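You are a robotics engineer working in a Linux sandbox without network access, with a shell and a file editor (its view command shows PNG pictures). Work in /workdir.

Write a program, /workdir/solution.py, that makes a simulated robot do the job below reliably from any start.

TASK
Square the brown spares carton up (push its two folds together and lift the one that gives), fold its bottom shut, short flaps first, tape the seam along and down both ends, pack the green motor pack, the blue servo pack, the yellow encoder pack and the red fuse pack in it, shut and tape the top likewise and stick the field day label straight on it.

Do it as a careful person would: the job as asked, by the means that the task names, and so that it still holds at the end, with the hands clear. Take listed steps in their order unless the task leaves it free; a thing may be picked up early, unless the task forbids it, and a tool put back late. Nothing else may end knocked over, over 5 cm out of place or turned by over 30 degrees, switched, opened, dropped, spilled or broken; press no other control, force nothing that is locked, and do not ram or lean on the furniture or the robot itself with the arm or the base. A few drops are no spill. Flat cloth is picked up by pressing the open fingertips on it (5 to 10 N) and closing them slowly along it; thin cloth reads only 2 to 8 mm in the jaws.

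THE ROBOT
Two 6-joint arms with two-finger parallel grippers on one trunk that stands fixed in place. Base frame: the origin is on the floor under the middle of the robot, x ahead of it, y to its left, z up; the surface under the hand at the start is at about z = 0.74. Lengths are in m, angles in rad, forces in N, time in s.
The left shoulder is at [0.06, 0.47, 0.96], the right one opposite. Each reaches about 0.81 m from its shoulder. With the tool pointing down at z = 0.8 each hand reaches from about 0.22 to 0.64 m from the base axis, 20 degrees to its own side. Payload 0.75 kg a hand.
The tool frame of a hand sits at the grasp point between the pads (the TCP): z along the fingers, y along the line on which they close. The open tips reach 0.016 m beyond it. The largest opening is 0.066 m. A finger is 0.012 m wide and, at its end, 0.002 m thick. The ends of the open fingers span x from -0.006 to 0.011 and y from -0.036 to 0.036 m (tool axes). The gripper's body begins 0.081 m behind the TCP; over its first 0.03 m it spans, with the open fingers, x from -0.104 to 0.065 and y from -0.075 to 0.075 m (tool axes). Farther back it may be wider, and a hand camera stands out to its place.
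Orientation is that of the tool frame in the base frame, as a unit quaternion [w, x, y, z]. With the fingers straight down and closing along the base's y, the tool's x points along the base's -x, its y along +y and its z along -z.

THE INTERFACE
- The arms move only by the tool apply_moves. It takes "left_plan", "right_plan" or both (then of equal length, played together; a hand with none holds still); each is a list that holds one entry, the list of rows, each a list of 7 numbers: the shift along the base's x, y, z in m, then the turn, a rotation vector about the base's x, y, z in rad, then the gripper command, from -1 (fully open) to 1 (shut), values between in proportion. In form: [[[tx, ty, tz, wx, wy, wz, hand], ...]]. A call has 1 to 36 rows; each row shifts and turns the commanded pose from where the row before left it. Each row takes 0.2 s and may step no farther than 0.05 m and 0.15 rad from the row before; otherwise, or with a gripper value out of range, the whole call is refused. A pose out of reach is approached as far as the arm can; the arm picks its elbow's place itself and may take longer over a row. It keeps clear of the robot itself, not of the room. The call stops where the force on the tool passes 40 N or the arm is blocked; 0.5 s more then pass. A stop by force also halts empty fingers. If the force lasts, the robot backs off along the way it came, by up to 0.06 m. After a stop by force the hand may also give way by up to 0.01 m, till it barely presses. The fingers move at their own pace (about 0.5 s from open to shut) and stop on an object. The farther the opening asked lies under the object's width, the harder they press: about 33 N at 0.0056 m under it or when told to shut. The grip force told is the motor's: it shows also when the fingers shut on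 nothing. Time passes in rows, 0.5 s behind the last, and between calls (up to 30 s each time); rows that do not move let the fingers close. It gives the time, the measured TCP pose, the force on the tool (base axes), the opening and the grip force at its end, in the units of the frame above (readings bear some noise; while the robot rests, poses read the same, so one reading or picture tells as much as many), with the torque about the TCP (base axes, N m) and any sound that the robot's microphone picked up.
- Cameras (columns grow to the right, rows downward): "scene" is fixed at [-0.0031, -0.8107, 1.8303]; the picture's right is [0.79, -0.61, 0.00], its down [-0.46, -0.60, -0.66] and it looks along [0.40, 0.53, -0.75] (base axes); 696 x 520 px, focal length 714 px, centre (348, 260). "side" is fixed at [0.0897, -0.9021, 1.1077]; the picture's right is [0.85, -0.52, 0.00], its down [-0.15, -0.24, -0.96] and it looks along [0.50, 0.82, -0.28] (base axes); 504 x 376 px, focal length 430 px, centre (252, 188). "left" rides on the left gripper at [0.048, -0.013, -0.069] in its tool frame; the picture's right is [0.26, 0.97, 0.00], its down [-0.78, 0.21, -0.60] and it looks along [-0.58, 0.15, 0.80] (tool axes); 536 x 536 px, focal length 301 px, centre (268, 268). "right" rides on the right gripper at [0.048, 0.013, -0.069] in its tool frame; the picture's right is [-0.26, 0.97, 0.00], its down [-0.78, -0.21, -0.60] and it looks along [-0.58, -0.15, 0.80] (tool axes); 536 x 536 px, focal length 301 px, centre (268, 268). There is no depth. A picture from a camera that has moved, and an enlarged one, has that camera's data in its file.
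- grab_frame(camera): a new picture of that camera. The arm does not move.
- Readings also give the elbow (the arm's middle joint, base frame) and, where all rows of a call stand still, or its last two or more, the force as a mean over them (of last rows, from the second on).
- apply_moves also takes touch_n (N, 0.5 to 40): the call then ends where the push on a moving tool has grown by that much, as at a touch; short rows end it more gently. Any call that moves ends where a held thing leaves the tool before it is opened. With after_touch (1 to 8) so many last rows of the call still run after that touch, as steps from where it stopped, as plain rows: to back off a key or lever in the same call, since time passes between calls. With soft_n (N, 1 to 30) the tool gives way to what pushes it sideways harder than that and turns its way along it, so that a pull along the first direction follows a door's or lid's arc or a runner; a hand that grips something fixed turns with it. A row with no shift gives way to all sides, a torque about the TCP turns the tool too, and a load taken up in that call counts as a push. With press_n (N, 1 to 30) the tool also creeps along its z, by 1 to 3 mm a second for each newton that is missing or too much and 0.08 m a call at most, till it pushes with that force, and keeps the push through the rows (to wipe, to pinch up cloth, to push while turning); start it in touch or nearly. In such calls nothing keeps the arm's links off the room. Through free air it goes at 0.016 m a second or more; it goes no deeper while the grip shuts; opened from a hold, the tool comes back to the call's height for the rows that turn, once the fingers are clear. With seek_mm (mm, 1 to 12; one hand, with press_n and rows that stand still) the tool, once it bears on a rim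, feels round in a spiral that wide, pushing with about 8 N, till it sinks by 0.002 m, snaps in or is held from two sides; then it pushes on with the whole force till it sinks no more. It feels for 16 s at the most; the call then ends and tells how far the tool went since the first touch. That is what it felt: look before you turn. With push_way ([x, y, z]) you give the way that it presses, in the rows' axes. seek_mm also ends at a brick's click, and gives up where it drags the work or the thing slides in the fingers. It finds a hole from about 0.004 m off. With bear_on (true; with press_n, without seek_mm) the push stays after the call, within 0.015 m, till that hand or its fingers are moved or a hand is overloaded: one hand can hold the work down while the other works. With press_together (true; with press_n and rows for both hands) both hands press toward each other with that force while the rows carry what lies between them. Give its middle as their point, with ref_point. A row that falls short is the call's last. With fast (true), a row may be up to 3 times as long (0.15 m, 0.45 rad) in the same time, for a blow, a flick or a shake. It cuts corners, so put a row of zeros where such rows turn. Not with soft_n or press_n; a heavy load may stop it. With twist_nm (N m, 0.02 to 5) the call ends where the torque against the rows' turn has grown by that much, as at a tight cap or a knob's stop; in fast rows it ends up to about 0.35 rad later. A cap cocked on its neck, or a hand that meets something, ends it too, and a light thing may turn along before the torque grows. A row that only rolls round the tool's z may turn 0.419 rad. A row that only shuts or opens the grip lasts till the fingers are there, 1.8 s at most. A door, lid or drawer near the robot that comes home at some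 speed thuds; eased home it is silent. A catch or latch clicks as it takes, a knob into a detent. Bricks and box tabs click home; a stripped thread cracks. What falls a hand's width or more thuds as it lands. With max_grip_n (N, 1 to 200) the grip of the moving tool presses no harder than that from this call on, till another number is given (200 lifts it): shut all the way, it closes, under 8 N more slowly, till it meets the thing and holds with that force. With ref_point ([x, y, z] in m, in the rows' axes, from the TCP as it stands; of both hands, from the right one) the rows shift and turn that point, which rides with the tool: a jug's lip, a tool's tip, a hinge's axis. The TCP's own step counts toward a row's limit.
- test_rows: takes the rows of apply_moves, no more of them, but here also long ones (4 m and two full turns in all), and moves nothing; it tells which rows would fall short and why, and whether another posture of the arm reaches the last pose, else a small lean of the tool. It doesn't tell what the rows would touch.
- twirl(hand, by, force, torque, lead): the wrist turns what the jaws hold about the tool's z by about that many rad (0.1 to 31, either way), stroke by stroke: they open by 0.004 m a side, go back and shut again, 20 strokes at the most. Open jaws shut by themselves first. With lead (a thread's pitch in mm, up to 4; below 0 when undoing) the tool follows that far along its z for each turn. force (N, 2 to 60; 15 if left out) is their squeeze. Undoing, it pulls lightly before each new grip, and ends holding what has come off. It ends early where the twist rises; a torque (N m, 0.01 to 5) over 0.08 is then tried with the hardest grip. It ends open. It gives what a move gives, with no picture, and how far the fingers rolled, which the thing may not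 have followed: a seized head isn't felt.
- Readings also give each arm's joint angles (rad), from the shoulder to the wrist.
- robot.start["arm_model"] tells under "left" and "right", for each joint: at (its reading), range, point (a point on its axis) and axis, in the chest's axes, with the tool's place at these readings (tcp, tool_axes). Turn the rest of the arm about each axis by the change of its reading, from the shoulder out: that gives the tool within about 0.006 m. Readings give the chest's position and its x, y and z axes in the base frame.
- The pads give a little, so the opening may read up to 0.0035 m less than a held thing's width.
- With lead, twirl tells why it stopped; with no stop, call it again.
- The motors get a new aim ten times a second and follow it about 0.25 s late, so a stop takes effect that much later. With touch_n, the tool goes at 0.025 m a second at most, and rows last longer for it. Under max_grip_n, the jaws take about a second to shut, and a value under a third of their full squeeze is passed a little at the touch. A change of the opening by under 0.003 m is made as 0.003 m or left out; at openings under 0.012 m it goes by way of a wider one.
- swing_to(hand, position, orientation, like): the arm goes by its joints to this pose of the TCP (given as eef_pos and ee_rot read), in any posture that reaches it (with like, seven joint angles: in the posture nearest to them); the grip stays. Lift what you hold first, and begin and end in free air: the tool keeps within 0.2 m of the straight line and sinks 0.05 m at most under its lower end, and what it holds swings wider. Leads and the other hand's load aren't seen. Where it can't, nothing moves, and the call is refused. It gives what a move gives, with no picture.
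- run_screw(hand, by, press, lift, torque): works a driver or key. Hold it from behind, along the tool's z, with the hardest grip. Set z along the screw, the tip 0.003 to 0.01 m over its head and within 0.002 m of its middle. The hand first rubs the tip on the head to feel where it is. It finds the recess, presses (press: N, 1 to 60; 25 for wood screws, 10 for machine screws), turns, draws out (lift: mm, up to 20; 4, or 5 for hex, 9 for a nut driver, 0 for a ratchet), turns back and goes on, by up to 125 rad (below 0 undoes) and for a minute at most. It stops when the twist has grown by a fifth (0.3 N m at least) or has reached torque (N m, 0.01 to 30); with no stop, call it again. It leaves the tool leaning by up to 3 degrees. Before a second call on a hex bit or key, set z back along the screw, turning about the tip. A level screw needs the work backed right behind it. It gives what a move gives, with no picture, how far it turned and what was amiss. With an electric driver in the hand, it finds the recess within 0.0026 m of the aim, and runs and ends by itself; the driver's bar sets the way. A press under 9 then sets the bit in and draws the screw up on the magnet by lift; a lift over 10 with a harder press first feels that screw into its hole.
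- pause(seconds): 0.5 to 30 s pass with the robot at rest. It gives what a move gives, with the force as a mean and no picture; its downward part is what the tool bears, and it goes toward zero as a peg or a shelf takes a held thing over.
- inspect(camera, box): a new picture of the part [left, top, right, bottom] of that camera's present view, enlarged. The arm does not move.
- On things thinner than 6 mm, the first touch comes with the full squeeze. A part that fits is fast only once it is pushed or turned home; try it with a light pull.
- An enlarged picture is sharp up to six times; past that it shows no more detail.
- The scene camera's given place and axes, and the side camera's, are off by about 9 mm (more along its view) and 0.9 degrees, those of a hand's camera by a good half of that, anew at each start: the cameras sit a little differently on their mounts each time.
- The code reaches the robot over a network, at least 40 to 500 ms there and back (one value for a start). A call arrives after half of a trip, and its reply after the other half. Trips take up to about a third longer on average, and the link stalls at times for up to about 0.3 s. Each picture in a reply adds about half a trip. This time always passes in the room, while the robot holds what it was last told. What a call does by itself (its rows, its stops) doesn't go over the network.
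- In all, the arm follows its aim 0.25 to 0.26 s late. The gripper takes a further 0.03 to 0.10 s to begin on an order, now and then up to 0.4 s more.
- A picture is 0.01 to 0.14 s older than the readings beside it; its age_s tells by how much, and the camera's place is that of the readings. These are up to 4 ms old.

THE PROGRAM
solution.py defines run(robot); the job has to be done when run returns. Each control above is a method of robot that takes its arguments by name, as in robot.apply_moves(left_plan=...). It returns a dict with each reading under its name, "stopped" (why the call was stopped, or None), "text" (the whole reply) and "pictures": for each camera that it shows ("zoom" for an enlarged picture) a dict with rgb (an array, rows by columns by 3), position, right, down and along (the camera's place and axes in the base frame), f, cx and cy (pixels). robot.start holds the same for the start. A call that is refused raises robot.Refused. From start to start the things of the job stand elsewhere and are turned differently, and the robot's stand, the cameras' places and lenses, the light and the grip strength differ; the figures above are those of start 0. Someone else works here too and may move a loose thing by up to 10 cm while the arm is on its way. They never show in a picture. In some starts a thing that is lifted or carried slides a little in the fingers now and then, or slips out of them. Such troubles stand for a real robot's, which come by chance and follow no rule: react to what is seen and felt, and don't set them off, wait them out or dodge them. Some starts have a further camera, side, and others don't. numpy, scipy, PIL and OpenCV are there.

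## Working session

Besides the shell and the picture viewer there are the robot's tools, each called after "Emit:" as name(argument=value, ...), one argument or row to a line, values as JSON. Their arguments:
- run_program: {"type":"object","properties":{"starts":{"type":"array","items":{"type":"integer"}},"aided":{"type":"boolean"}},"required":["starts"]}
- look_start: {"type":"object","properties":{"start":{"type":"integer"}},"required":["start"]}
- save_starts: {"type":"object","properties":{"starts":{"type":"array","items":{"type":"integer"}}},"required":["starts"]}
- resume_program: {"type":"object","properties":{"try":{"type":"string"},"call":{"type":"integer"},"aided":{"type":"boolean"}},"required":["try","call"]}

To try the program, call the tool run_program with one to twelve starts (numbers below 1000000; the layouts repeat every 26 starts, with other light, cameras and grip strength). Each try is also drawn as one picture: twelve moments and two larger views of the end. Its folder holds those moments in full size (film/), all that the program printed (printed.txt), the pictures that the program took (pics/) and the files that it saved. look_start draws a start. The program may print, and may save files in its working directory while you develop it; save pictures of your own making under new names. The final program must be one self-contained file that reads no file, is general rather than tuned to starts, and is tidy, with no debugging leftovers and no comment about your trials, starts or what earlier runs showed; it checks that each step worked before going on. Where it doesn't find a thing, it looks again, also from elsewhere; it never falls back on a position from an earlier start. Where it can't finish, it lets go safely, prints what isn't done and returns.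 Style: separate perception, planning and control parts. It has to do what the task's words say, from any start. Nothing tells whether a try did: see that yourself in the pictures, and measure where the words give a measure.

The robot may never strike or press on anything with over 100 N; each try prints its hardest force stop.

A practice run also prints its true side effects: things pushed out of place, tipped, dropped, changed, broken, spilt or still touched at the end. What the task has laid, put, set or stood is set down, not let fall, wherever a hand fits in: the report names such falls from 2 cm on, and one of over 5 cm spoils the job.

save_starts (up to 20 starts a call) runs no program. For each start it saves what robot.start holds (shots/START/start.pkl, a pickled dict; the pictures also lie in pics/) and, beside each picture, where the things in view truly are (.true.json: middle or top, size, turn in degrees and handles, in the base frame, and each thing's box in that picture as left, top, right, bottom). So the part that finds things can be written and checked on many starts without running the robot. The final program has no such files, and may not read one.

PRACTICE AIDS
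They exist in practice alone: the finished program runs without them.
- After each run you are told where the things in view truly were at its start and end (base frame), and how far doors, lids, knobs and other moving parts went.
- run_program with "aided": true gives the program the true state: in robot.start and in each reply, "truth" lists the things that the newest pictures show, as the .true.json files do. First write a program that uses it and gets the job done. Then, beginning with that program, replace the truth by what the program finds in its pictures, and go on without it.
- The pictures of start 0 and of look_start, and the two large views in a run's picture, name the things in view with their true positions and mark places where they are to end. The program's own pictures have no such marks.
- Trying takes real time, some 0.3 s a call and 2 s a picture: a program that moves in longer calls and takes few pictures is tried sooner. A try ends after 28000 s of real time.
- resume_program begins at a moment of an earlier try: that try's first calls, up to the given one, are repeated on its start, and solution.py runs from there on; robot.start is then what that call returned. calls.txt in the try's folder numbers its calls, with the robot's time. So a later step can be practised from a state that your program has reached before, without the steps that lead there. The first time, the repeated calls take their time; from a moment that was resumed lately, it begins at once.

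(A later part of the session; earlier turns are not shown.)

```bash
cd /workdir && wc -l src/*.py && cat src/e_moves.py && cat exp/q2.py
```

```text
   248 src/a_geom.py
   171 src/b_things.py
   161 src/c_view.py
   367 src/d_see.py
   291 src/e_moves.py
   460 src/f_plan.py
   198 src/g_rig.py
   158 src/h_hands.py
   415 src/j_job.py
   163 src/y_dev.py
  2632 total


# ======================================================================
# Planning: the paths on which the hands work on the things. Angles given as plain numbers are in degrees.
# ======================================================================

MAX_GAP = 0.066
TIP = vec(0.0025, 0, 0.016)  # the point between the fingertips, in the tool frame
CAMERA, CAMERA_AIM = vec(0.048, 0, -0.069), 31  # where a hand's camera sits, and how far off the tool's z it sees best


def tip_at(R, point):
    return Pose(point - R @ TIP, R)


def lean(toward, tilt):
    """The tool's axes when it leans back from upright toward a direction; the jaws close across that direction."""
    way, c, s = heading(bearing(toward)), math.cos(rad(tilt)), math.sin(rad(tilt))
    return axes_zx(-s * way - c * Z, c * way - s * Z)


def watching(target, toward, distance, slant):
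    """The pose from which a hand's camera looks at a target, standing off toward a direction."""
    eye = target - distance * lean(toward, slant)[:, 2]
    R = lean(toward, slant - CAMERA_AIM)
    return Pose(eye - R @ CAMERA, R)


# For the left hand (the right one mirrors it): its place, the point of the table that it points at, and its roll.
SURVEY = (((0.36, 0.34, 1.08), (0.38, 0.33), 0), ((0.25, 0.35, 1.05), (0.45, 0.3), -30),
          ((0.3, 0.2, 1.15), (0.58, 0), 0), ((0.36, 0.14, 1.12), (0.42, -0.12), 0),
          ((0.4, 0.18, 1.1), (0.4, 0.14), 0), ((0.5, 0.22, 0.98), (0.56, 0.08), 0),
          ((0.5, 0.32, 1.0), (0.42, 0.12), -70), ((0.42, 0.12, 0.95), (0.44, 0.05), -110),
          ((0.34, 0.13, 0.97), (0.5, 0.16), -60), ((0.28, 0.28, 0.96), (0.44, 0.15), 70),
          ((0.44, 0.15, 1.0), (0.38, 0.1), 100), ((0.46, 0.4, 1.04), (0.45, 0.2), 120),
          ((0.36, 0.55, 1.08), (0.44, 0.58), 20), ((0.45, 0.58, 1.06), (0.45, 0.6), -60))


def surveying(side, shoulder):
    """Poses from which a hand's camera sees the table from many sides; the two hands keep out of each other's way."""
    poses, mirror = [], vec(1, SIGN[side], 1)
    for place, target, roll in SURVEY[::SIGN[side]]:
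        way = mirror * (vec(*target, TABLE) - place)
        poses.append(Pose(mirror * place, turn(way, SIGN[side] * rad(roll))
                          @ axes_zx(way, (shoulder - mirror * place) * (1, 1, 0))))
    return poses


def dragging(start, goal, spot, shoulder, tilt, force=6):
    """Fingertips pressed on a spot of the flat carton take it from one place to another."""
    frames = [start.middle.toward(goal.middle, k) for k in np.linspace(0, 1, 5)]
    toward = frames[2].inv()(shoulder) - spot
    poses = [frame * tip_at(lean(toward, tilt), spot + Z * 0.009) for frame in frames]
    pulls = [0.5 * force * unit(b.p - a.p + 1e-6) for a, b in zip(poses, poses[1:])]
    return ([poses[0].shifted(Z * 0.09), poses[0].shifted(Z * 0.012), poses[0].pushing(-Z * force)]
            + [pose.pushing(pull - Z * force) for pose, pull in zip(poses[1:], pulls)]
            + [poses[-1].shifted(Z * 0.012), poses[-1].shifted(Z * 0.09)])


def at_fold(frame, side, x, z, tilt=40, inward=0.0, down=0.0):
    """Shut fingers that point at one of the lying carton's two outer folds."""
    way = SIGN[side] * frame.R[:, 0]
    R = axes_zy(way * math.tan(rad(tilt)) - Z, -frame.R[:, 0])
    return tip_at(R, frame((x, 0, z))).pushing(inward * way - down * Z)


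def at_rising_fold(frame, angle, inward=0.0, down=0.0, outside=0.0, above=0.0):
    x, z = vec(LONG / 2 + outside, 0.002 + above) + SHORT * heading(rad(angle))[:2]
    return at_fold(frame, "right", x, z, 40 - 0.3 * min(angle, 60), inward, down)


FOLD_PUSH = {2: 18, 8: 18, 15: 17, 30: 12, 50: 7, 70: 4, 90: 3}  # the force with which the fold is pushed at each angle
OVERBEND = (100, 112, 125, 134)
STOP_AT_FOLD = -LONG / 2 - 0.006  # where the left fingers stand, for the carton to be pushed against
BESIDE_FOLDS = {"left": -LONG / 2 - 0.022, "right": LONG / 2 + SHORT + 0.022}


def squaring(frame):
    """The outline of both hands' moves in squaring the carton up."""
    paths = {side: [at_fold(frame, side, x, z) for z in (0.1, 0.004)] for side, x in BESIDE_FOLDS.items()}
    paths["left"] += [at_fold(frame, "left", STOP_AT_FOLD, 0.004)] + leaving_fold(frame)
    paths["right"] += [at_rising_fold(frame, angle) for angle in (2, 30, 60, 90) + OVERBEND]
    return paths


def leaving_fold(frame):
    return [at_fold(frame, "left", -0.13, 0.035), at_fold(frame, "left", -0.26, 0.14)]


def clamp_axis(carton):
    """The line on which both hands hold the carton between them: the y axis of this frame."""
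    if isinstance(carton, Sleeve):
        return carton.middle * flat_pose(0, 0, carton.rise[2] / 2 + BOARD, math.pi / 2)
    return carton.frame.shifted(Z * (0.095 if carton.inverted else 0.084))


def fork(side, axis, roll, out=0.0, force=0.0, tilt=13):
    """Parted fingertips on one end of the carton; the y axis of the frame runs from hand to hand."""
    way = SIGN[side] * axis.R[:, 1]
    R = turn(axis.R[:, 1], rad(roll)) @ lean(way, 90 - tilt * math.cos(rad(roll)))
    return tip_at(R, axis.p + way * (END + out)).pushing(-force * way)


def carrying(side, start, goal, first, roll, tilt, force=8):
    """One hand's part in moving the carton between both hands, rolling it over on the way or else sliding it."""
    def pose(axis, done, out=0.0, push=0.0, up=0.0):
        return fork(side, axis.shifted(Z * up), first + done * roll, out, push, tilt)

    ends = [Pose((*end.p[:2], TABLE + 0.16), end.R) if roll else end for end in (start, goal)]
    return ([pose(start, 0, 0.04, up=0.17), pose(start, 0, 0.022, up=0.01), pose(start, 0, 0.003), pose(start, 0, 0, force)]
            + [pose(ends[0].toward(ends[1], k), k, 0, force) for k in np.linspace(0, 1, 9)]
            + [pose(goal, 1, 0, force, -0.002), pose(goal, 1, 0.022, up=0.01), pose(goal, 1, 0.04, up=0.17)])


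def on_flap(carton, way, angle, radius, off, shift=0.0):
    """A point by the flap that hinges toward a direction: so far from the hinge and off its outer face; and its normal."""
    short = abs(way @ carton.frame.R[:, 1]) > 0.5
    hinge = carton.frame((0, shift, carton.hinge - INSET * short)) + way * ((END if short else SIDE) - BOARD / 2)
    c, s = math.cos(rad(angle)), math.sin(rad(angle))
    normal = c * way + s * Z
    return hinge + radius * (c * Z - s * way) + off * normal, normal


# The paths on the flaps have two poses on the way in and three on the way out. The hand leans by so much more than usual.


def folding_short(carton, side, more):
    """Bends a short flap far into the carton, so that it stays down. The hand rights itself to clear the hinge.

    The light carton would slide, so the right hand backs it till the left flap is down, and then the left hand holds it.
    """
    way = SIGN[side] * carton.frame.R[:, 1]
    first = min(math.degrees(carton.flaps[SIDES.index(side)]), 0) - 20

    def pose(angle, force=0.0, radius=None, off=0.005):
        point, normal = on_flap(carton, way, angle, radius or np.interp(angle, (0, 40), (0.056, 0.036)), off)
        return tip_at(lean(way, np.interp(angle, (100, 150), (31, 15)) + more), point).pushing(-force * normal)

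    down = [pose(angle, np.interp(angle, (0, 53), (0, 7))) for angle in np.linspace(0, 80, 6)]
    if side == "left":
        begun = [pose(first).shifted(Z * 0.08), pose(first), pose(first)] + down + down[-1:] * 8
    else:
        beside, backing = pose(0, 0, -0.012, 0.026), pose(0, 1, -0.012)
        begun = [pose(first).shifted(Z * 0.08), pose(first), beside] + [backing] * 6 + [beside, pose(first)] + down
    return (begun + [pose(angle, 7) for angle in np.linspace(95, 156, 5)]
            + [pose(100), pose(55), pose(55).shifted(Z * 0.09)])


def folding_long(carton, side, more):
    """Folds a long flap down: the left hand the far one, the right hand the near one."""
    way = SIGN[side] * carton.frame.R[:, 0]
    R = lean(SIGN[side] * carton.frame.R[:, 1], 45 + 10 * SIGN[side] + more)
    first = min(math.degrees(carton.flaps[2 + SIDES.index(side)]), 0) - 15

    def pose(angle, force=0.0):
        edge, _ = on_flap(carton, way, angle, FLAP, 0, 0.05 - SIGN[side] * 0.012)
        c, s = math.cos(rad(max(angle, 0))), math.sin(rad(max(angle, 0)))
        return tip_at(R, edge + (0.017 * s + 0.01 * c) * way + (0.006 * s - 0.017 * c) * Z).pushing(
            -force * (c * way + s * Z))

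    start = pose(first).shifted(way * 0.01)
    return ([start.shifted(Z * 0.07), start]
            + [pose(angle, np.interp(angle, (-50, 30), (0, 6))) for angle in np.linspace(first, 90, 10)]
            + [pose(70), pose(30), pose(30).shifted(Z * 0.06)])


def spreading(carton, side, more):
    """Bends a long flap outward, so that a hand fits into the carton. The hand keeps high till it is past the short flap."""
    way = SIGN[side] * carton.frame.R[:, 0]

    def pose(angle, force=0.0):
        point, normal = on_flap(carton, way, -angle, np.interp(angle, (0, 35, 70), (0.056, 0.064, 0.056)), -0.004, 0.065)
        tilt = np.interp(angle, (20, 70), (39, 49)) if side == "left" else 25
        return tip_at(lean(SIGN[side] * carton.frame.R[:, 1], tilt + more), point).pushing(force * normal)

    start = pose(-max(math.degrees(carton.flaps[2 + SIDES.index(side)]), 0)).shifted(-way * 0.015)
    return ([start.shifted(Z * 0.07), start]
            + [pose(angle, np.interp(angle, (0, 40), (1.5, 6))) for angle in np.linspace(0, 108, 8)]
            + [pose(70), pose(40), pose(40).shifted(Z * 0.08)])


def holding_flaps(carton):
    """The open left fingers press both long flaps flat."""
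    pose = carton.frame * tip_at(lean(heading(rad(75)), 55), vec(0, 0.04, carton.top + 0.005))
    return [pose.shifted(Z * 0.12), pose.shifted(Z * 0.05), pose.pushing(-Z * 12)]


def holding_aside(carton):
    """The shut left fingers keep the far flap down, beside the tape's way."""
    pose = carton.frame * tip_at(lean(heading(rad(52)), 62), vec(0.05, 0.05, carton.top + 0.005))
    return [pose.shifted(Z * 0.035), pose.shifted(Z * 0.003), pose.pushing(-Z * 9)]


def gun_grip(tilt=31):
    """The right hand's pose in the gun's frame."""
    return Pose((-0.037, -0.018, -0.008), lean(-X, tilt))


def sagged(grip, times=1.0):
    """The grip once the lifted gun has sagged in the jaws."""
    return grip.toward(Pose((0.005, -0.002, 0.001), turn(Y, rad(6))).inv() * grip, times)


def fetching(pose):
    """The way down to the lying gun."""
    return [pose.shifted(Z * 0.17), pose.shifted(Z * 0.035), pose]


# The roller's way over the carton: its place along the seam and over the top, the gun's slope, and the forces with
# which it presses along the seam and down. The hand rests between these runs.
NEAR, FAR = -END - ROLLER_RADIUS, END + ROLLER_RADIUS
TAPE_RUNS = {
    "come": ((NEAR - 0.03, 0.04, 62, 0, 0), (NEAR - 0.018, -0.053, 70, 0, 0)),
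    "meet near end": ((NEAR, -0.053, 70, 5, 0),),
    "climb": ((NEAR, -0.015, 68, 5, 0), (NEAR, 0, 66, 3, -2), (NEAR + 0.004, 0.02, 63, 0, -2), (0.015 - END, 0.02, 60, 1, 0),
              (0.018 - END, ROLLER_RADIUS, 60, 0, 8), (-0.05, ROLLER_RADIUS, 60, 0, 8)),
    "run": ((0.04, ROLLER_RADIUS, 45, 0, 8), (0.098, ROLLER_RADIUS, 30, 0, 8)),
    "round": ((0.108, ROLLER_RADIUS, 25, 0, 4), (END + 0.003, 0.011, 25, 0, 1), (FAR + 0.007, 0.004, 25, 0, 0),
              (FAR + 0.007, -0.008, 25, 0, 0)),
    "meet far end": ((FAR, -0.008, 25, -4, 0),),
    "cut": ((FAR, -0.025, 26, -4, 0), (FAR, -0.05, 36, -4, 0), (FAR, -0.056, 55, -3, 0), (FAR + 0.01, -0.065, 55, 0, 0),
            (FAR + 0.025, -0.05, 55, 0, 0)),
    "leave": ((FAR + 0.028, 0.03, 55, 0, 0), (0.05, 0.07, 60, 0, 0), (-0.15, 0.06, 60, 0, 0))}


def taping(carton, grip, runs=TAPE_RUNS):
    """The right hand's path for these runs of a taping."""
    seam = carton.frame.R[:, 1]

    def pose(place, height, slope, forward, down):
        roller, (c, s, _) = carton.frame((0, place, carton.top + height)), heading(rad(slope))
        R = axes_zx(-carton.frame.R[:, 0], -c * seam - s * Z)
        return (Pose(roller - R @ GUN_ROLLER, R) * grip).pushing(forward * seam - down * Z, roller)

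    return [pose(*point) for run in runs for point in TAPE_RUNS[run]]


def pack_grip(size, tilt=8, sideways=0):
    """The hand's pose in a pack's frame: the jaws close along its y, and the hand leans toward its x."""
    return tip_at(turn(X, rad(sideways)) @ lean(X, tilt), Z * (size[2] / 2 - 0.016))


# Where the packs go, in the middle of the carton where the short flaps pass them: across the seam, and on what.
LAYOUT = {"green": (0.029, None), "blue": (-0.031, None), "yellow": (-0.033, "blue"), "red": (0.036, "green")}


def stowed(carton, name, sizes):
    """A pack's frame as the hand lets go of it in the carton, and as it then lies.

    On the floor a pack lies along the seam and goes in tilted, for the hand to clear the wall; on top it lies across.
    """
    across, below = LAYOUT[name]
    size, level = sizes[name], 2 * BOARD + (sizes[below][2] if below else 0)
    lying = carton.frame * flat_pose(across, 0, level + size[2] / 2, rad(180 if below else -90))
    tilt = 0.0 if below else math.copysign(rad(10), across)
    return lying.turned(turn(carton.frame.R[:, 1], -tilt)).shifted(Z * abs(tilt) * size[1] / 2), lying


def descent(pose, height=0.09):
    """The way down to a pose along the tool's own axis."""
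    return [pose.shifted(-pose.R[:, 2] * height), pose.shifted(-pose.R[:, 2] * 0.03), pose]


def label_grip(pitch, flip, skew=0):
    """The hand's pose in the label's frame as it pinches the free end."""
    R = turn(Z, rad(skew)) @ axes_zx(vec(1, 0, -math.tan(rad(pitch))), flip * Y)
    return tip_at(R, vec(0.018 - LABEL[0] / 2, 0, -0.003))


def peeling(label, flip, skew):
    """Three poses to the label's free end, and three away with it."""
    pose = label * label_grip(20, flip, skew)
    back = -unit(pose.R[:, 2] * (1, 1, 0))
    return ([pose.shifted(0.05 * back + 0.1 * Z), pose.shifted(0.04 * back), pose]
            + [pose.shifted(label.R @ vec(-x, 0, z)) for x, z in ((0.03, 0.015), (0.08, 0.06), (0.08, 0.14))])


def laying(place, flip, skew):
    """Four poses lower the hanging label so that its far end lands first; in three more the fingers draw off it."""
    R = label_grip(35, flip, skew).R

    def pose(height, back=0.0):
        return place * tip_at(R, vec(LABEL[0] / 2 - math.sqrt(0.075 ** 2 - min(height, 0.05) ** 2) - back, 0, height))

    return [pose(0.1), pose(0.055), pose(0.03), pose(0.004), pose(0.006, 0.02), pose(0.015, 0.05), pose(0.08, 0.09)]


def dabbing(place, x, tilt):
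    """Parted fingertips press the label on, leaning toward its far end."""
    pose = place * tip_at(lean(X, tilt), X * x)
    return [pose.shifted(Z * 0.015), pose.pushing(-Z * 8), pose.shifted(Z * 0.015)]
def sym(carton, side, more):
    way = SIGN[side] * carton.frame.R[:, 1]
    def pose(angle, force=0.0):
        point, normal = on_flap(carton, way, angle, np.interp(angle, (0, 40), (0.056, 0.036)), 0.005)
        return tip_at(lean(way, np.interp(angle, (100, 150), (31, 15)) + more), point).pushing(-force * normal)
    return ([pose(-20).shifted(Z * 0.08), pose(-20)] + [pose(angle, np.interp(angle, (0, 53), (0, 7))) for angle in np.linspace(0, 156, 11)]
            + [pose(100), pose(55), pose(55).shifted(Z * 0.09)])
def hook(job,tap):
    self=job; rig=job.rig
    move = self.approach("carton", lambda: self.planner.on_flaps(sym, self.carton)._replace(gap=0.02))
    self.reach(part(move, 1, 2))
    for k in range(2,8):
        rig.go(part(move,k,k+1),0.045); snap(tap,'k%d'%k,'scene',job.carton.frame((0,0,0.15)),0.5); tap.say(k,true_carton(tap))
    return True
def run(robot):
    dev_run(robot, hook=hook, state='080_start15:187')
```

View /workdir/v/a.png

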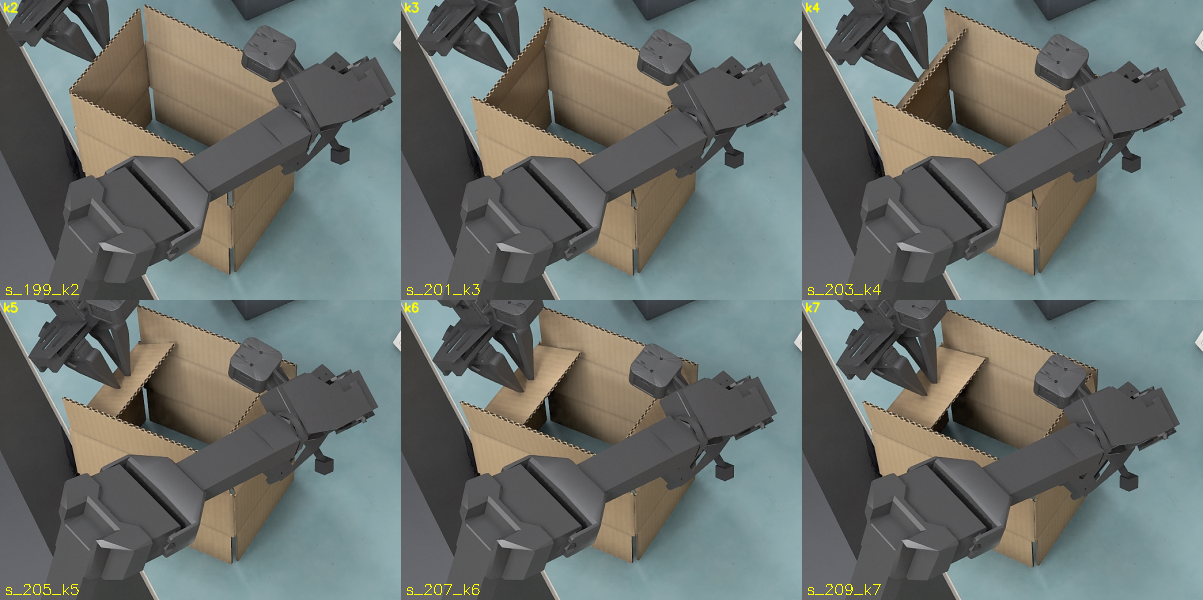

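```bash
cd /workdir && cat src/j_job.py
```

```text
# ======================================================================
# Control: the job
# ======================================================================


class Job:
    """The steps of the job. Each one checks its result, and can be begun again after trouble."""

    def __init__(self, robot):
        self.troubles = (Trouble, robot.Refused)
        self.rig = Rig(robot)
        self.planner = Planner({side: self.rig[side].model for side in SIDES}, None)
        self.hands = Hands(self.rig, self.planner)
        self.eyes = Eyes(robot, self.rig)
        self.scout = Scout(self.eyes, self.hands)
        self.work = None  # the frame in which the carton is best worked on
        self.packed = {}  # the blocks of the packs in the carton, in its frame
        self.in_hand = None  # the name of what a hand holds, with its grasp
        self.gun_place = None
        self.tries = 0  # how often the present step has been begun before

    @property
    def things(self):
        return self.planner.world.things

    @property
    def carton(self):
        return self.things["carton"]

    def steps(self):
        return [("finding the things", self.scout.survey),
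                ("making room", self.make_room),
                ("squaring the carton up", self.square),
                ("standing it bottom up", self.stand),
                ("folding its bottom shut", self.fold),
                ("taping its bottom", self.tape),
                ("turning it over", self.turn_over),
                ("opening its top wide", self.spread),
                *[("packing the " + TITLES[name], functools.partial(self.pack, name)) for name in PACKS],
                ("folding its top shut", self.fold),
                ("taping its top", self.tape),
                ("sticking the label on", self.label),
                ("clearing the hands", self.finish)]

    def attempt(self, words, step):
        for self.tries in range(5):
            try:
                step()
                return True
            except self.troubles as trouble:
                print("Trouble in %s: %s." % (words, trouble))
                self.recover()
        return False

    def recover(self):
        """Draw the hands clear, and set down what they hold."""
        def set_down():
            name, grasp = self.in_hand
            if self.rig[grasp.side].gap < (0.01 if name == "gun" else grasp.block.size[1] - 0.0045):
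                self.let_go(grasp.side)
            elif name == "gun":
                self.return_gun()
            else:
                self.put(name, grasp, grasp.block)

        actions = [functools.partial(self.hands.withdraw, side) for side in SIDES] + [set_down] * bool(self.in_hand)
        for action in actions:
            try:
                action()
            except self.troubles as trouble:
                print("Trouble in drawing clear: %s." % trouble)

    def let_go(self, side):
        self.hands.hold(side)
        self.in_hand = self.planner.world.lifted = None

    def approach(self, name, plan):
        """Bring the hands to the start of the move that plan() gives for a thing, seeing that it still lies there."""
        for _ in range(4):
            move, before = plan(), self.things[name]
            self.hands.begin(move)
            if self.scout.stays(name, list(move.paths)):
                if self.things[name] is not before:
                    move = plan()
                    self.hands.begin(move)
                return move
        raise Trouble("the %s doesn't stay put" % TITLES[name])

    def reach(self, paths, speed=0.15):
        """Go along paths in free air, and make sure to be at their ends."""
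        self.rig.go(paths, speed)
        self.rig.settle(list(paths))
        self.expect(paths, 0.008, "a hand is held up on its way")

    def expect(self, sides, tolerance, complaint):
        if any(self.rig[side].pose.gap(self.rig[side].aim)[0] > tolerance for side in sides):
            raise Trouble(complaint)

    def finish(self):
        for side in SIDES:
            self.hands.rest(side)

    # ---- the packs

    def take(self, name, side, stowing=False):
        grasp = self.approach(name, lambda: self.planner.grasp(name, side, self.things[name], stowing))
        self.reach(part(grasp, 1, 2))
        self.rig.go(part(grasp, 2), 0.06)
        self.expect([side], 0.008, "the hand doesn't get down to the " + TITLES[name])
        self.rig.set_jaws(side, min(grasp.block.size[:2]) - 0.008)
        misses = np.abs(self.rig[side].gap - 0.001 - grasp.block.size[:2])
        if misses.min() > 0.006:
            self.rig.set_jaws(side, grasp.gap)
            raise Trouble("the jaws missed the " + TITLES[name])
        if misses[0] < misses[1] - 0.003:
            grasp = grasp._replace(block=Block(grasp.block.pose, grasp.block.size[[1, 0, 2]]))
        self.hands.hold(side, Block(Pose(), grasp.block.size), grasp.grip)
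        self.in_hand = name, grasp
        self.planner.world.lifted = name
        self.rig.go({side: grasp.paths[side][1::-1]}, 0.1)
        return grasp

    def lower(self, grasp, path):
        """Set a held pack down along a path, and leave it."""
        side = grasp.side
        self.hands.travel(side, path)
        self.reach({side: path[1]}, 0.1)
        self.rig.go({side: path[2].pushing(-Z)}, 0.04)
        self.expect([side], 0.012, "the pack doesn't get down to its place")
        self.rig.go({side: path[2]})
        self.rig.set_jaws(side, grasp.block.size[1] + 0.009)
        self.let_go(side)
        self.rig.go({side: path[1::-1]}, 0.1)

    def put(self, name, grasp, block):
        self.lower(grasp, descent(block.pose * grasp.grip))
        self.things[name] = block
        self.scout.locate(name, sights=self.scout.sights([grasp.side]))

    def hand_over(self, name, side):
        grasp = self.take(name, side)
        self.put(name, grasp, self.planner.handing_over(name, grasp))

    def park(self, traffic):
        """Move the packs that are in the way."""
        planner = self.planner
        for _ in range(12):
            names = [name for name in PACKS if planner.in_the_way(name, traffic, self.work)]
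            if not names:
                return
            name, side = planner.first_to_move(names)
            if side == "right":
                self.hand_over(name, side)
            else:
                grasp = self.take(name, side)
                self.put(name, grasp, planner.parking(name, grasp, traffic))
        raise Trouble("the packs can't be got out of the way")

    def pack(self, name):
        planner = self.planner
        if not planner.can(planner.grasp, name, "right", self.things[name], True):
            self.hand_over(name, "left")
        self.scout.locate("carton")
        grasp = self.take(name, "right", True)
        sizes = {**{other: block.size for other, block in self.packed.items()}, name: grasp.block.size}
        release, lying = stowed(self.carton, name, sizes)
        self.lower(grasp, descent(release * grasp.grip, 0.16))
        del self.things[name]
        self.packed[name] = Block(self.carton.frame.inv() * lying, grasp.block.size)

    # ---- the carton

    def make_room(self):
        """Clear the packs away, and drag the flat carton to where both hands can square it up."""
        planner = self.planner
        self.work = self.work or planner.work_place()
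        for _ in range(8):
            way = planner.way(self.carton, planner.squaring_place(self.carton))
            self.park(planner.traffic(way, self.work))
            if len(way) == 1:
                return
            move = self.approach("carton", lambda: planner.drag(self.carton, way[1]))
            self.rig.go(part(move, 1, 2))
            self.rig.go(part(move, 2, -2), 0.05, 0.25)
            self.rig.go(part(move, -2))
            self.things["carton"] = way[1]
            self.scout.locate("carton")
        raise Trouble("the flat carton doesn't get to its place")

    def square(self):
        if self.scout.locate("carton").angle < rad(86):
            self.raise_walls((0.001, 0.004, -0.002)[self.tries % 3])
            if self.scout.locate("carton").angle < rad(86):
                raise Trouble("the carton doesn't stay square")

    def raise_walls(self, above):
        """Push the two folds together so that the right one rises, and bend the walls on past square till they stay."""
        def push(forces, speed):
            """Push with these forces at these angles; returns how far apart the fingertips then are."""
            rig.go({"left": [at_fold(left, "left", STOP_AT_FOLD, 0, inward=force / 3, down=3) for force in forces.values()],
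                    "right": [at_rising_fold(right, rise, force, above=above) for rise, force in forces.items()]}, speed)
            return norm(rig["left"].pose(TIP) - rig["right"].pose(TIP))

        def rising(low, high):
            return {rise: force for rise, force in FOLD_PUSH.items() if low < rise <= high}

        rig = self.rig
        self.approach("carton", lambda: Move(squaring(self.carton.frame), 0))
        frame, angle = self.carton.frame, math.degrees(self.carton.angle if self.carton.angle > rad(20) else FLAT)
        rig.go({side: at_fold(frame, side, x, 0.015) for side, x in BESIDE_FOLDS.items()})
        rig.go({side: at_fold(frame, side, x, 0, down=2) for side, x in BESIDE_FOLDS.items()}, 0.03)
        left, right = (frame.shifted(Z * (rig[side].pose(TIP)[2] - TABLE)) for side in SIDES)
        rig.go({"left": at_fold(left, "left", BESIDE_FOLDS["left"], 0.004)})
        self.reach({"left": at_fold(left, "left", STOP_AT_FOLD, 0.004),
                    "right": at_rising_fold(right, angle, outside=0.015, above=above)}, 0.05)
        rig.go({"left": at_fold(left, "left", STOP_AT_FOLD, 0, down=3)}, 0.03)
        span = push({angle: 3, **rising(angle, 2)}, 0.04)
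        if angle < 20 and span - push(rising(2, 30), 0.02) < 0.005:
            push({2: 6, angle: 0}, 0.04)
            raise Trouble("the fold doesn't give")
        push(rising(max(angle, 30), 90) or {90: 3}, 0.045)
        rig.go({"right": at_rising_fold(right, 90, 2, 8)})
        rig.go({"left": leaving_fold(left)})
        rig.go({"right": [at_rising_fold(right, rise, 2, 8) for rise in OVERBEND]}, 0.06)
        rig.pause(8)
        rig.go({"right": [at_rising_fold(right, rise, above=0.004) for rise in OVERBEND[::-1]]
                + [at_rising_fold(right, 88, above=0.03), at_rising_fold(right, 88, above=0.08)]}, 0.06)
        self.things["carton"] = Sleeve(frame, rad(88))

    def carry(self, goal, axis, rolls):
        """Take the carton between both hands, and set it down as the goal with their line on this axis."""
        rig = self.rig
        move = self.approach("carton", lambda: self.planner.carry(clamp_axis(self.carton), axis, rolls)[0])
        self.reach(part(move, 1, 2))
        rig.go(part(move, 2, 4), 0.05)
        if abs(norm(rig["left"].pose(TIP) - rig["right"].pose(TIP)) - 2 * END) > 0.015:
            raise Trouble("the hands haven't got the carton between them")
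        rig.go(part(move, 4, -3), 0.06, 0.4)
        rig.go(part(move, -3, -2), 0.04)
        rig.go(part(move, -2), 0.1)
        self.things["carton"] = goal
        self.scout.locate("carton")

    def slide(self, frame):
        goal = self.carton.moved(frame)
        self.carry(goal, clamp_axis(goal), (0,))

    def arrange(self):
        """Slide the carton back to its work place if it has strayed."""
        distance, angle = self.carton.frame.gap(self.work)
        if distance > 0.015 or angle > rad(5):
            self.slide(self.work)

    def stand(self):
        self.carry(Carton(self.work, True, (0, 0, 0, 0)), self.work.shifted(Z * (FLAP + TALL / 2)), (90,))

    def turn_over(self):
        self.arrange()
        goal = Carton(self.work, False, (0, 0, 0, 0))
        self.carry(goal, clamp_axis(goal), (180, -180))

    def bend(self, bending, seconds, rests):
        """Bend two flaps and hold them for a while; returns the angles of all four as they are then seen to rest."""
        self.arrange()
        move = self.approach("carton", lambda: self.planner.on_flaps(bending, self.carton))
        self.reach(part(move, 1, 2))
        self.rig.go(part(move, 2, -3), 0.045)
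        self.rig.pause(seconds)
        self.rig.go(part(move, -3), 0.08)
        flaps = np.degrees(self.carton.flaps)
        flaps[slice(0, 2) if bending is folding_short else slice(2, 4)] = rests
        self.things["carton"] = self.carton.folded(*flaps)
        return np.degrees(self.scout.locate("carton").flaps)

    def fold(self):
        if self.bend(folding_short, 10, 90)[:2].min() < 60:
            raise Trouble("a short flap doesn't stay down")
        if self.bend(folding_long, 8, 52)[2:].min() < 30:
            raise Trouble("a long flap doesn't stay down")

    def spread(self):
        if self.bend(spreading, 3, -60)[2:].max() > -30:
            raise Trouble("a long flap doesn't stay out")

    # ---- the tape

    def take_gun(self):
        gun = self.scout.locate("gun")
        self.gun_place = self.gun_place or gun.frame
        grasp = self.approach("gun", self.planner.gun_grasp)
        self.reach(part(grasp, 1, 2))
        self.rig.go(part(grasp, 2), 0.05)
        self.rig.set_jaws("right", 0)
        if abs(self.rig["right"].gap - gun.handle.size[1]) > 0.0045:
            self.rig.set_jaws("right", grasp.gap)
            raise Trouble("the jaws missed the tape gun")
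        self.hold_gun(grasp)
        self.rig.go({"right": grasp.paths["right"][1::-1]}, 0.08)
        self.hold_gun(grasp._replace(grip=sagged(grasp.grip, 0.5)))

    def hold_gun(self, grasp):
        self.hands.hold("right", Gun(Pose()), grasp.grip, GUN_WEIGHT, GUN_BALANCE)
        self.in_hand = "gun", grasp
        self.planner.world.lifted = "gun"

    def sight_gun(self):
        """See how the gun lies in the hand, which the left hand faces."""
        hand, grasp = self.rig["right"].pose, self.in_hand[1]
        gun = find_held_gun([self.eyes.read(self.eyes.view(camera)) for camera in ("left", "scene")],
                            Gun(hand * grasp.grip.inv()))
        if gun is None:
            raise Trouble("the tape gun is not to be seen in the hand")
        self.hold_gun(grasp._replace(grip=gun.frame.inv() * hand))

    def return_gun(self):
        move = self.planner.gun_return(self.gun_place, self.in_hand[1].grip)
        path = move.paths["right"]
        self.hands.begin(move)
        self.reach({"right": path[1]})
        self.rig.go({"right": path[2]}, 0.03)
        self.things["gun"] = Gun(move.frame)
        self.let_go("right")
        self.rig.go({"right": path[2].shifted(-Z * 0.002)})
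        self.rig.set_jaws("right", move.gap)
        self.rig.go({"right": path[1::-1]}, 0.1)

    def roll(self, run, speed, spin=0.6):
        self.rig.go({"right": taping(self.carton, self.in_hand[1].grip, [run])}, speed, spin)

    def meet(self, run):
        """Press the roller on an end of the carton, and take the carton to be where the roller comes to rest."""
        arm, roller = self.rig["right"], self.in_hand[1].grip.inv()(GUN_ROLLER)
        seam = self.carton.frame.R[:, 1]
        for _ in range(3):
            self.roll(run, 0.03)
            beyond = (arm.pose(roller) - arm.aim(roller)) @ seam
            self.things["carton"] = self.carton.moved(self.carton.frame.shifted(beyond * seam))
            if abs(beyond) < 0.003:
                break

    def run_tape(self):
        """Hold the flaps shut with the left hand, and run the gun up one end, along the seam and down the other end."""
        def plan():
            return Move({"right": taping(self.carton, self.in_hand[1].grip), "left": holding_flaps(self.carton)}, MAX_GAP)

        rig = self.rig
        self.approach("carton", plan)
        self.sight_gun()
        self.hands.begin(plan())
        holding = holding_flaps(self.carton)
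        rig.go({"left": holding[1]})
        rig.go({"left": holding[2]}, 0.05)
        self.things["carton"] = self.carton.folded(90, 90, 90, 90)
        self.reach({"right": taping(self.carton, self.in_hand[1].grip, ["come"])}, 0.06)
        self.meet("meet near end")
        self.roll("climb", 0.03)
        aside = holding_aside(self.carton)
        rig.go({"left": rig["left"].aim.slack().shifted(Z * 0.03 + self.carton.frame.R[:, 1] * 0.01)}, 0.06)
        rig.set_jaws("left", 0)
        rig.go({"left": aside}, 0.06)
        self.roll("run", 0.04)
        self.roll("round", 0.02)
        rig.settle(["right"], tries=1)
        self.meet("meet far end")
        self.roll("cut", 0.02, 0.2)
        rig.go({"left": aside[0].shifted(Z * 0.05)}, 0.06)
        self.roll("leave", 0.12)

    def tape(self):
        if not self.in_hand:
            self.arrange()
            self.take_gun()
        self.run_tape()
        self.return_gun()
        self.scout.locate("carton")
        if not all(tape_shown(self.scout.look_at_end(side), self.carton, side) for side in SIDES):
            raise Trouble("the tape doesn't run all along the seam and down both ends")

    # ---- the label

    def label(self):
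        rig, planner = self.rig, self.planner
        self.scout.locate("feeder")
        goal = planner.labelling_place()
        if goal is not self.carton:
            self.slide(goal.frame)
        self.scout.locate("feeder", [planner.labelling()[0].side])
        way = self.approach("feeder", lambda: planner.labelling()[0])
        side, other = way.side, OTHER[way.side]
        self.reach(part(way, 1, 2))
        self.reach(part(way, 2, 3), 0.04)
        rig.set_jaws(side, 0)
        rig.go(part(way, 3), 0.03)
        path = laying(way.place, way.flip, way.skew)
        self.hands.travel(side, path)
        self.reach({side: path[1]}, 0.05)
        rig.go({side: path[2:4]}, 0.03)
        dabs = [dabbing(way.place, x, way.tilt) for x in (0.031, 0.005, -0.033)]
        self.hands.travel(other, [dabs[0][0].shifted(Z * 0.05)] + sum(dabs, []), 0.03, other_stays=True)
        rig.go({other: dabs[0] + dabs[1][:2]}, 0.04)
        rig.set_jaws(side, 0.008)
        rig.go({side: path[4:]}, 0.03)
        rig.go({other: dabs[1][2:] + dabs[2] + [dabs[2][0].shifted(Z * 0.08)]}, 0.04)


def run(robot):
    job = Job(robot)
    steps = job.steps()
    for k, (words, step) in enumerate(steps):
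        if not job.attempt(words, step):
            print("Not done: " + ", ".join(words for words, _ in steps[k:]) + ".")
            return
    print("The job is done.")
```

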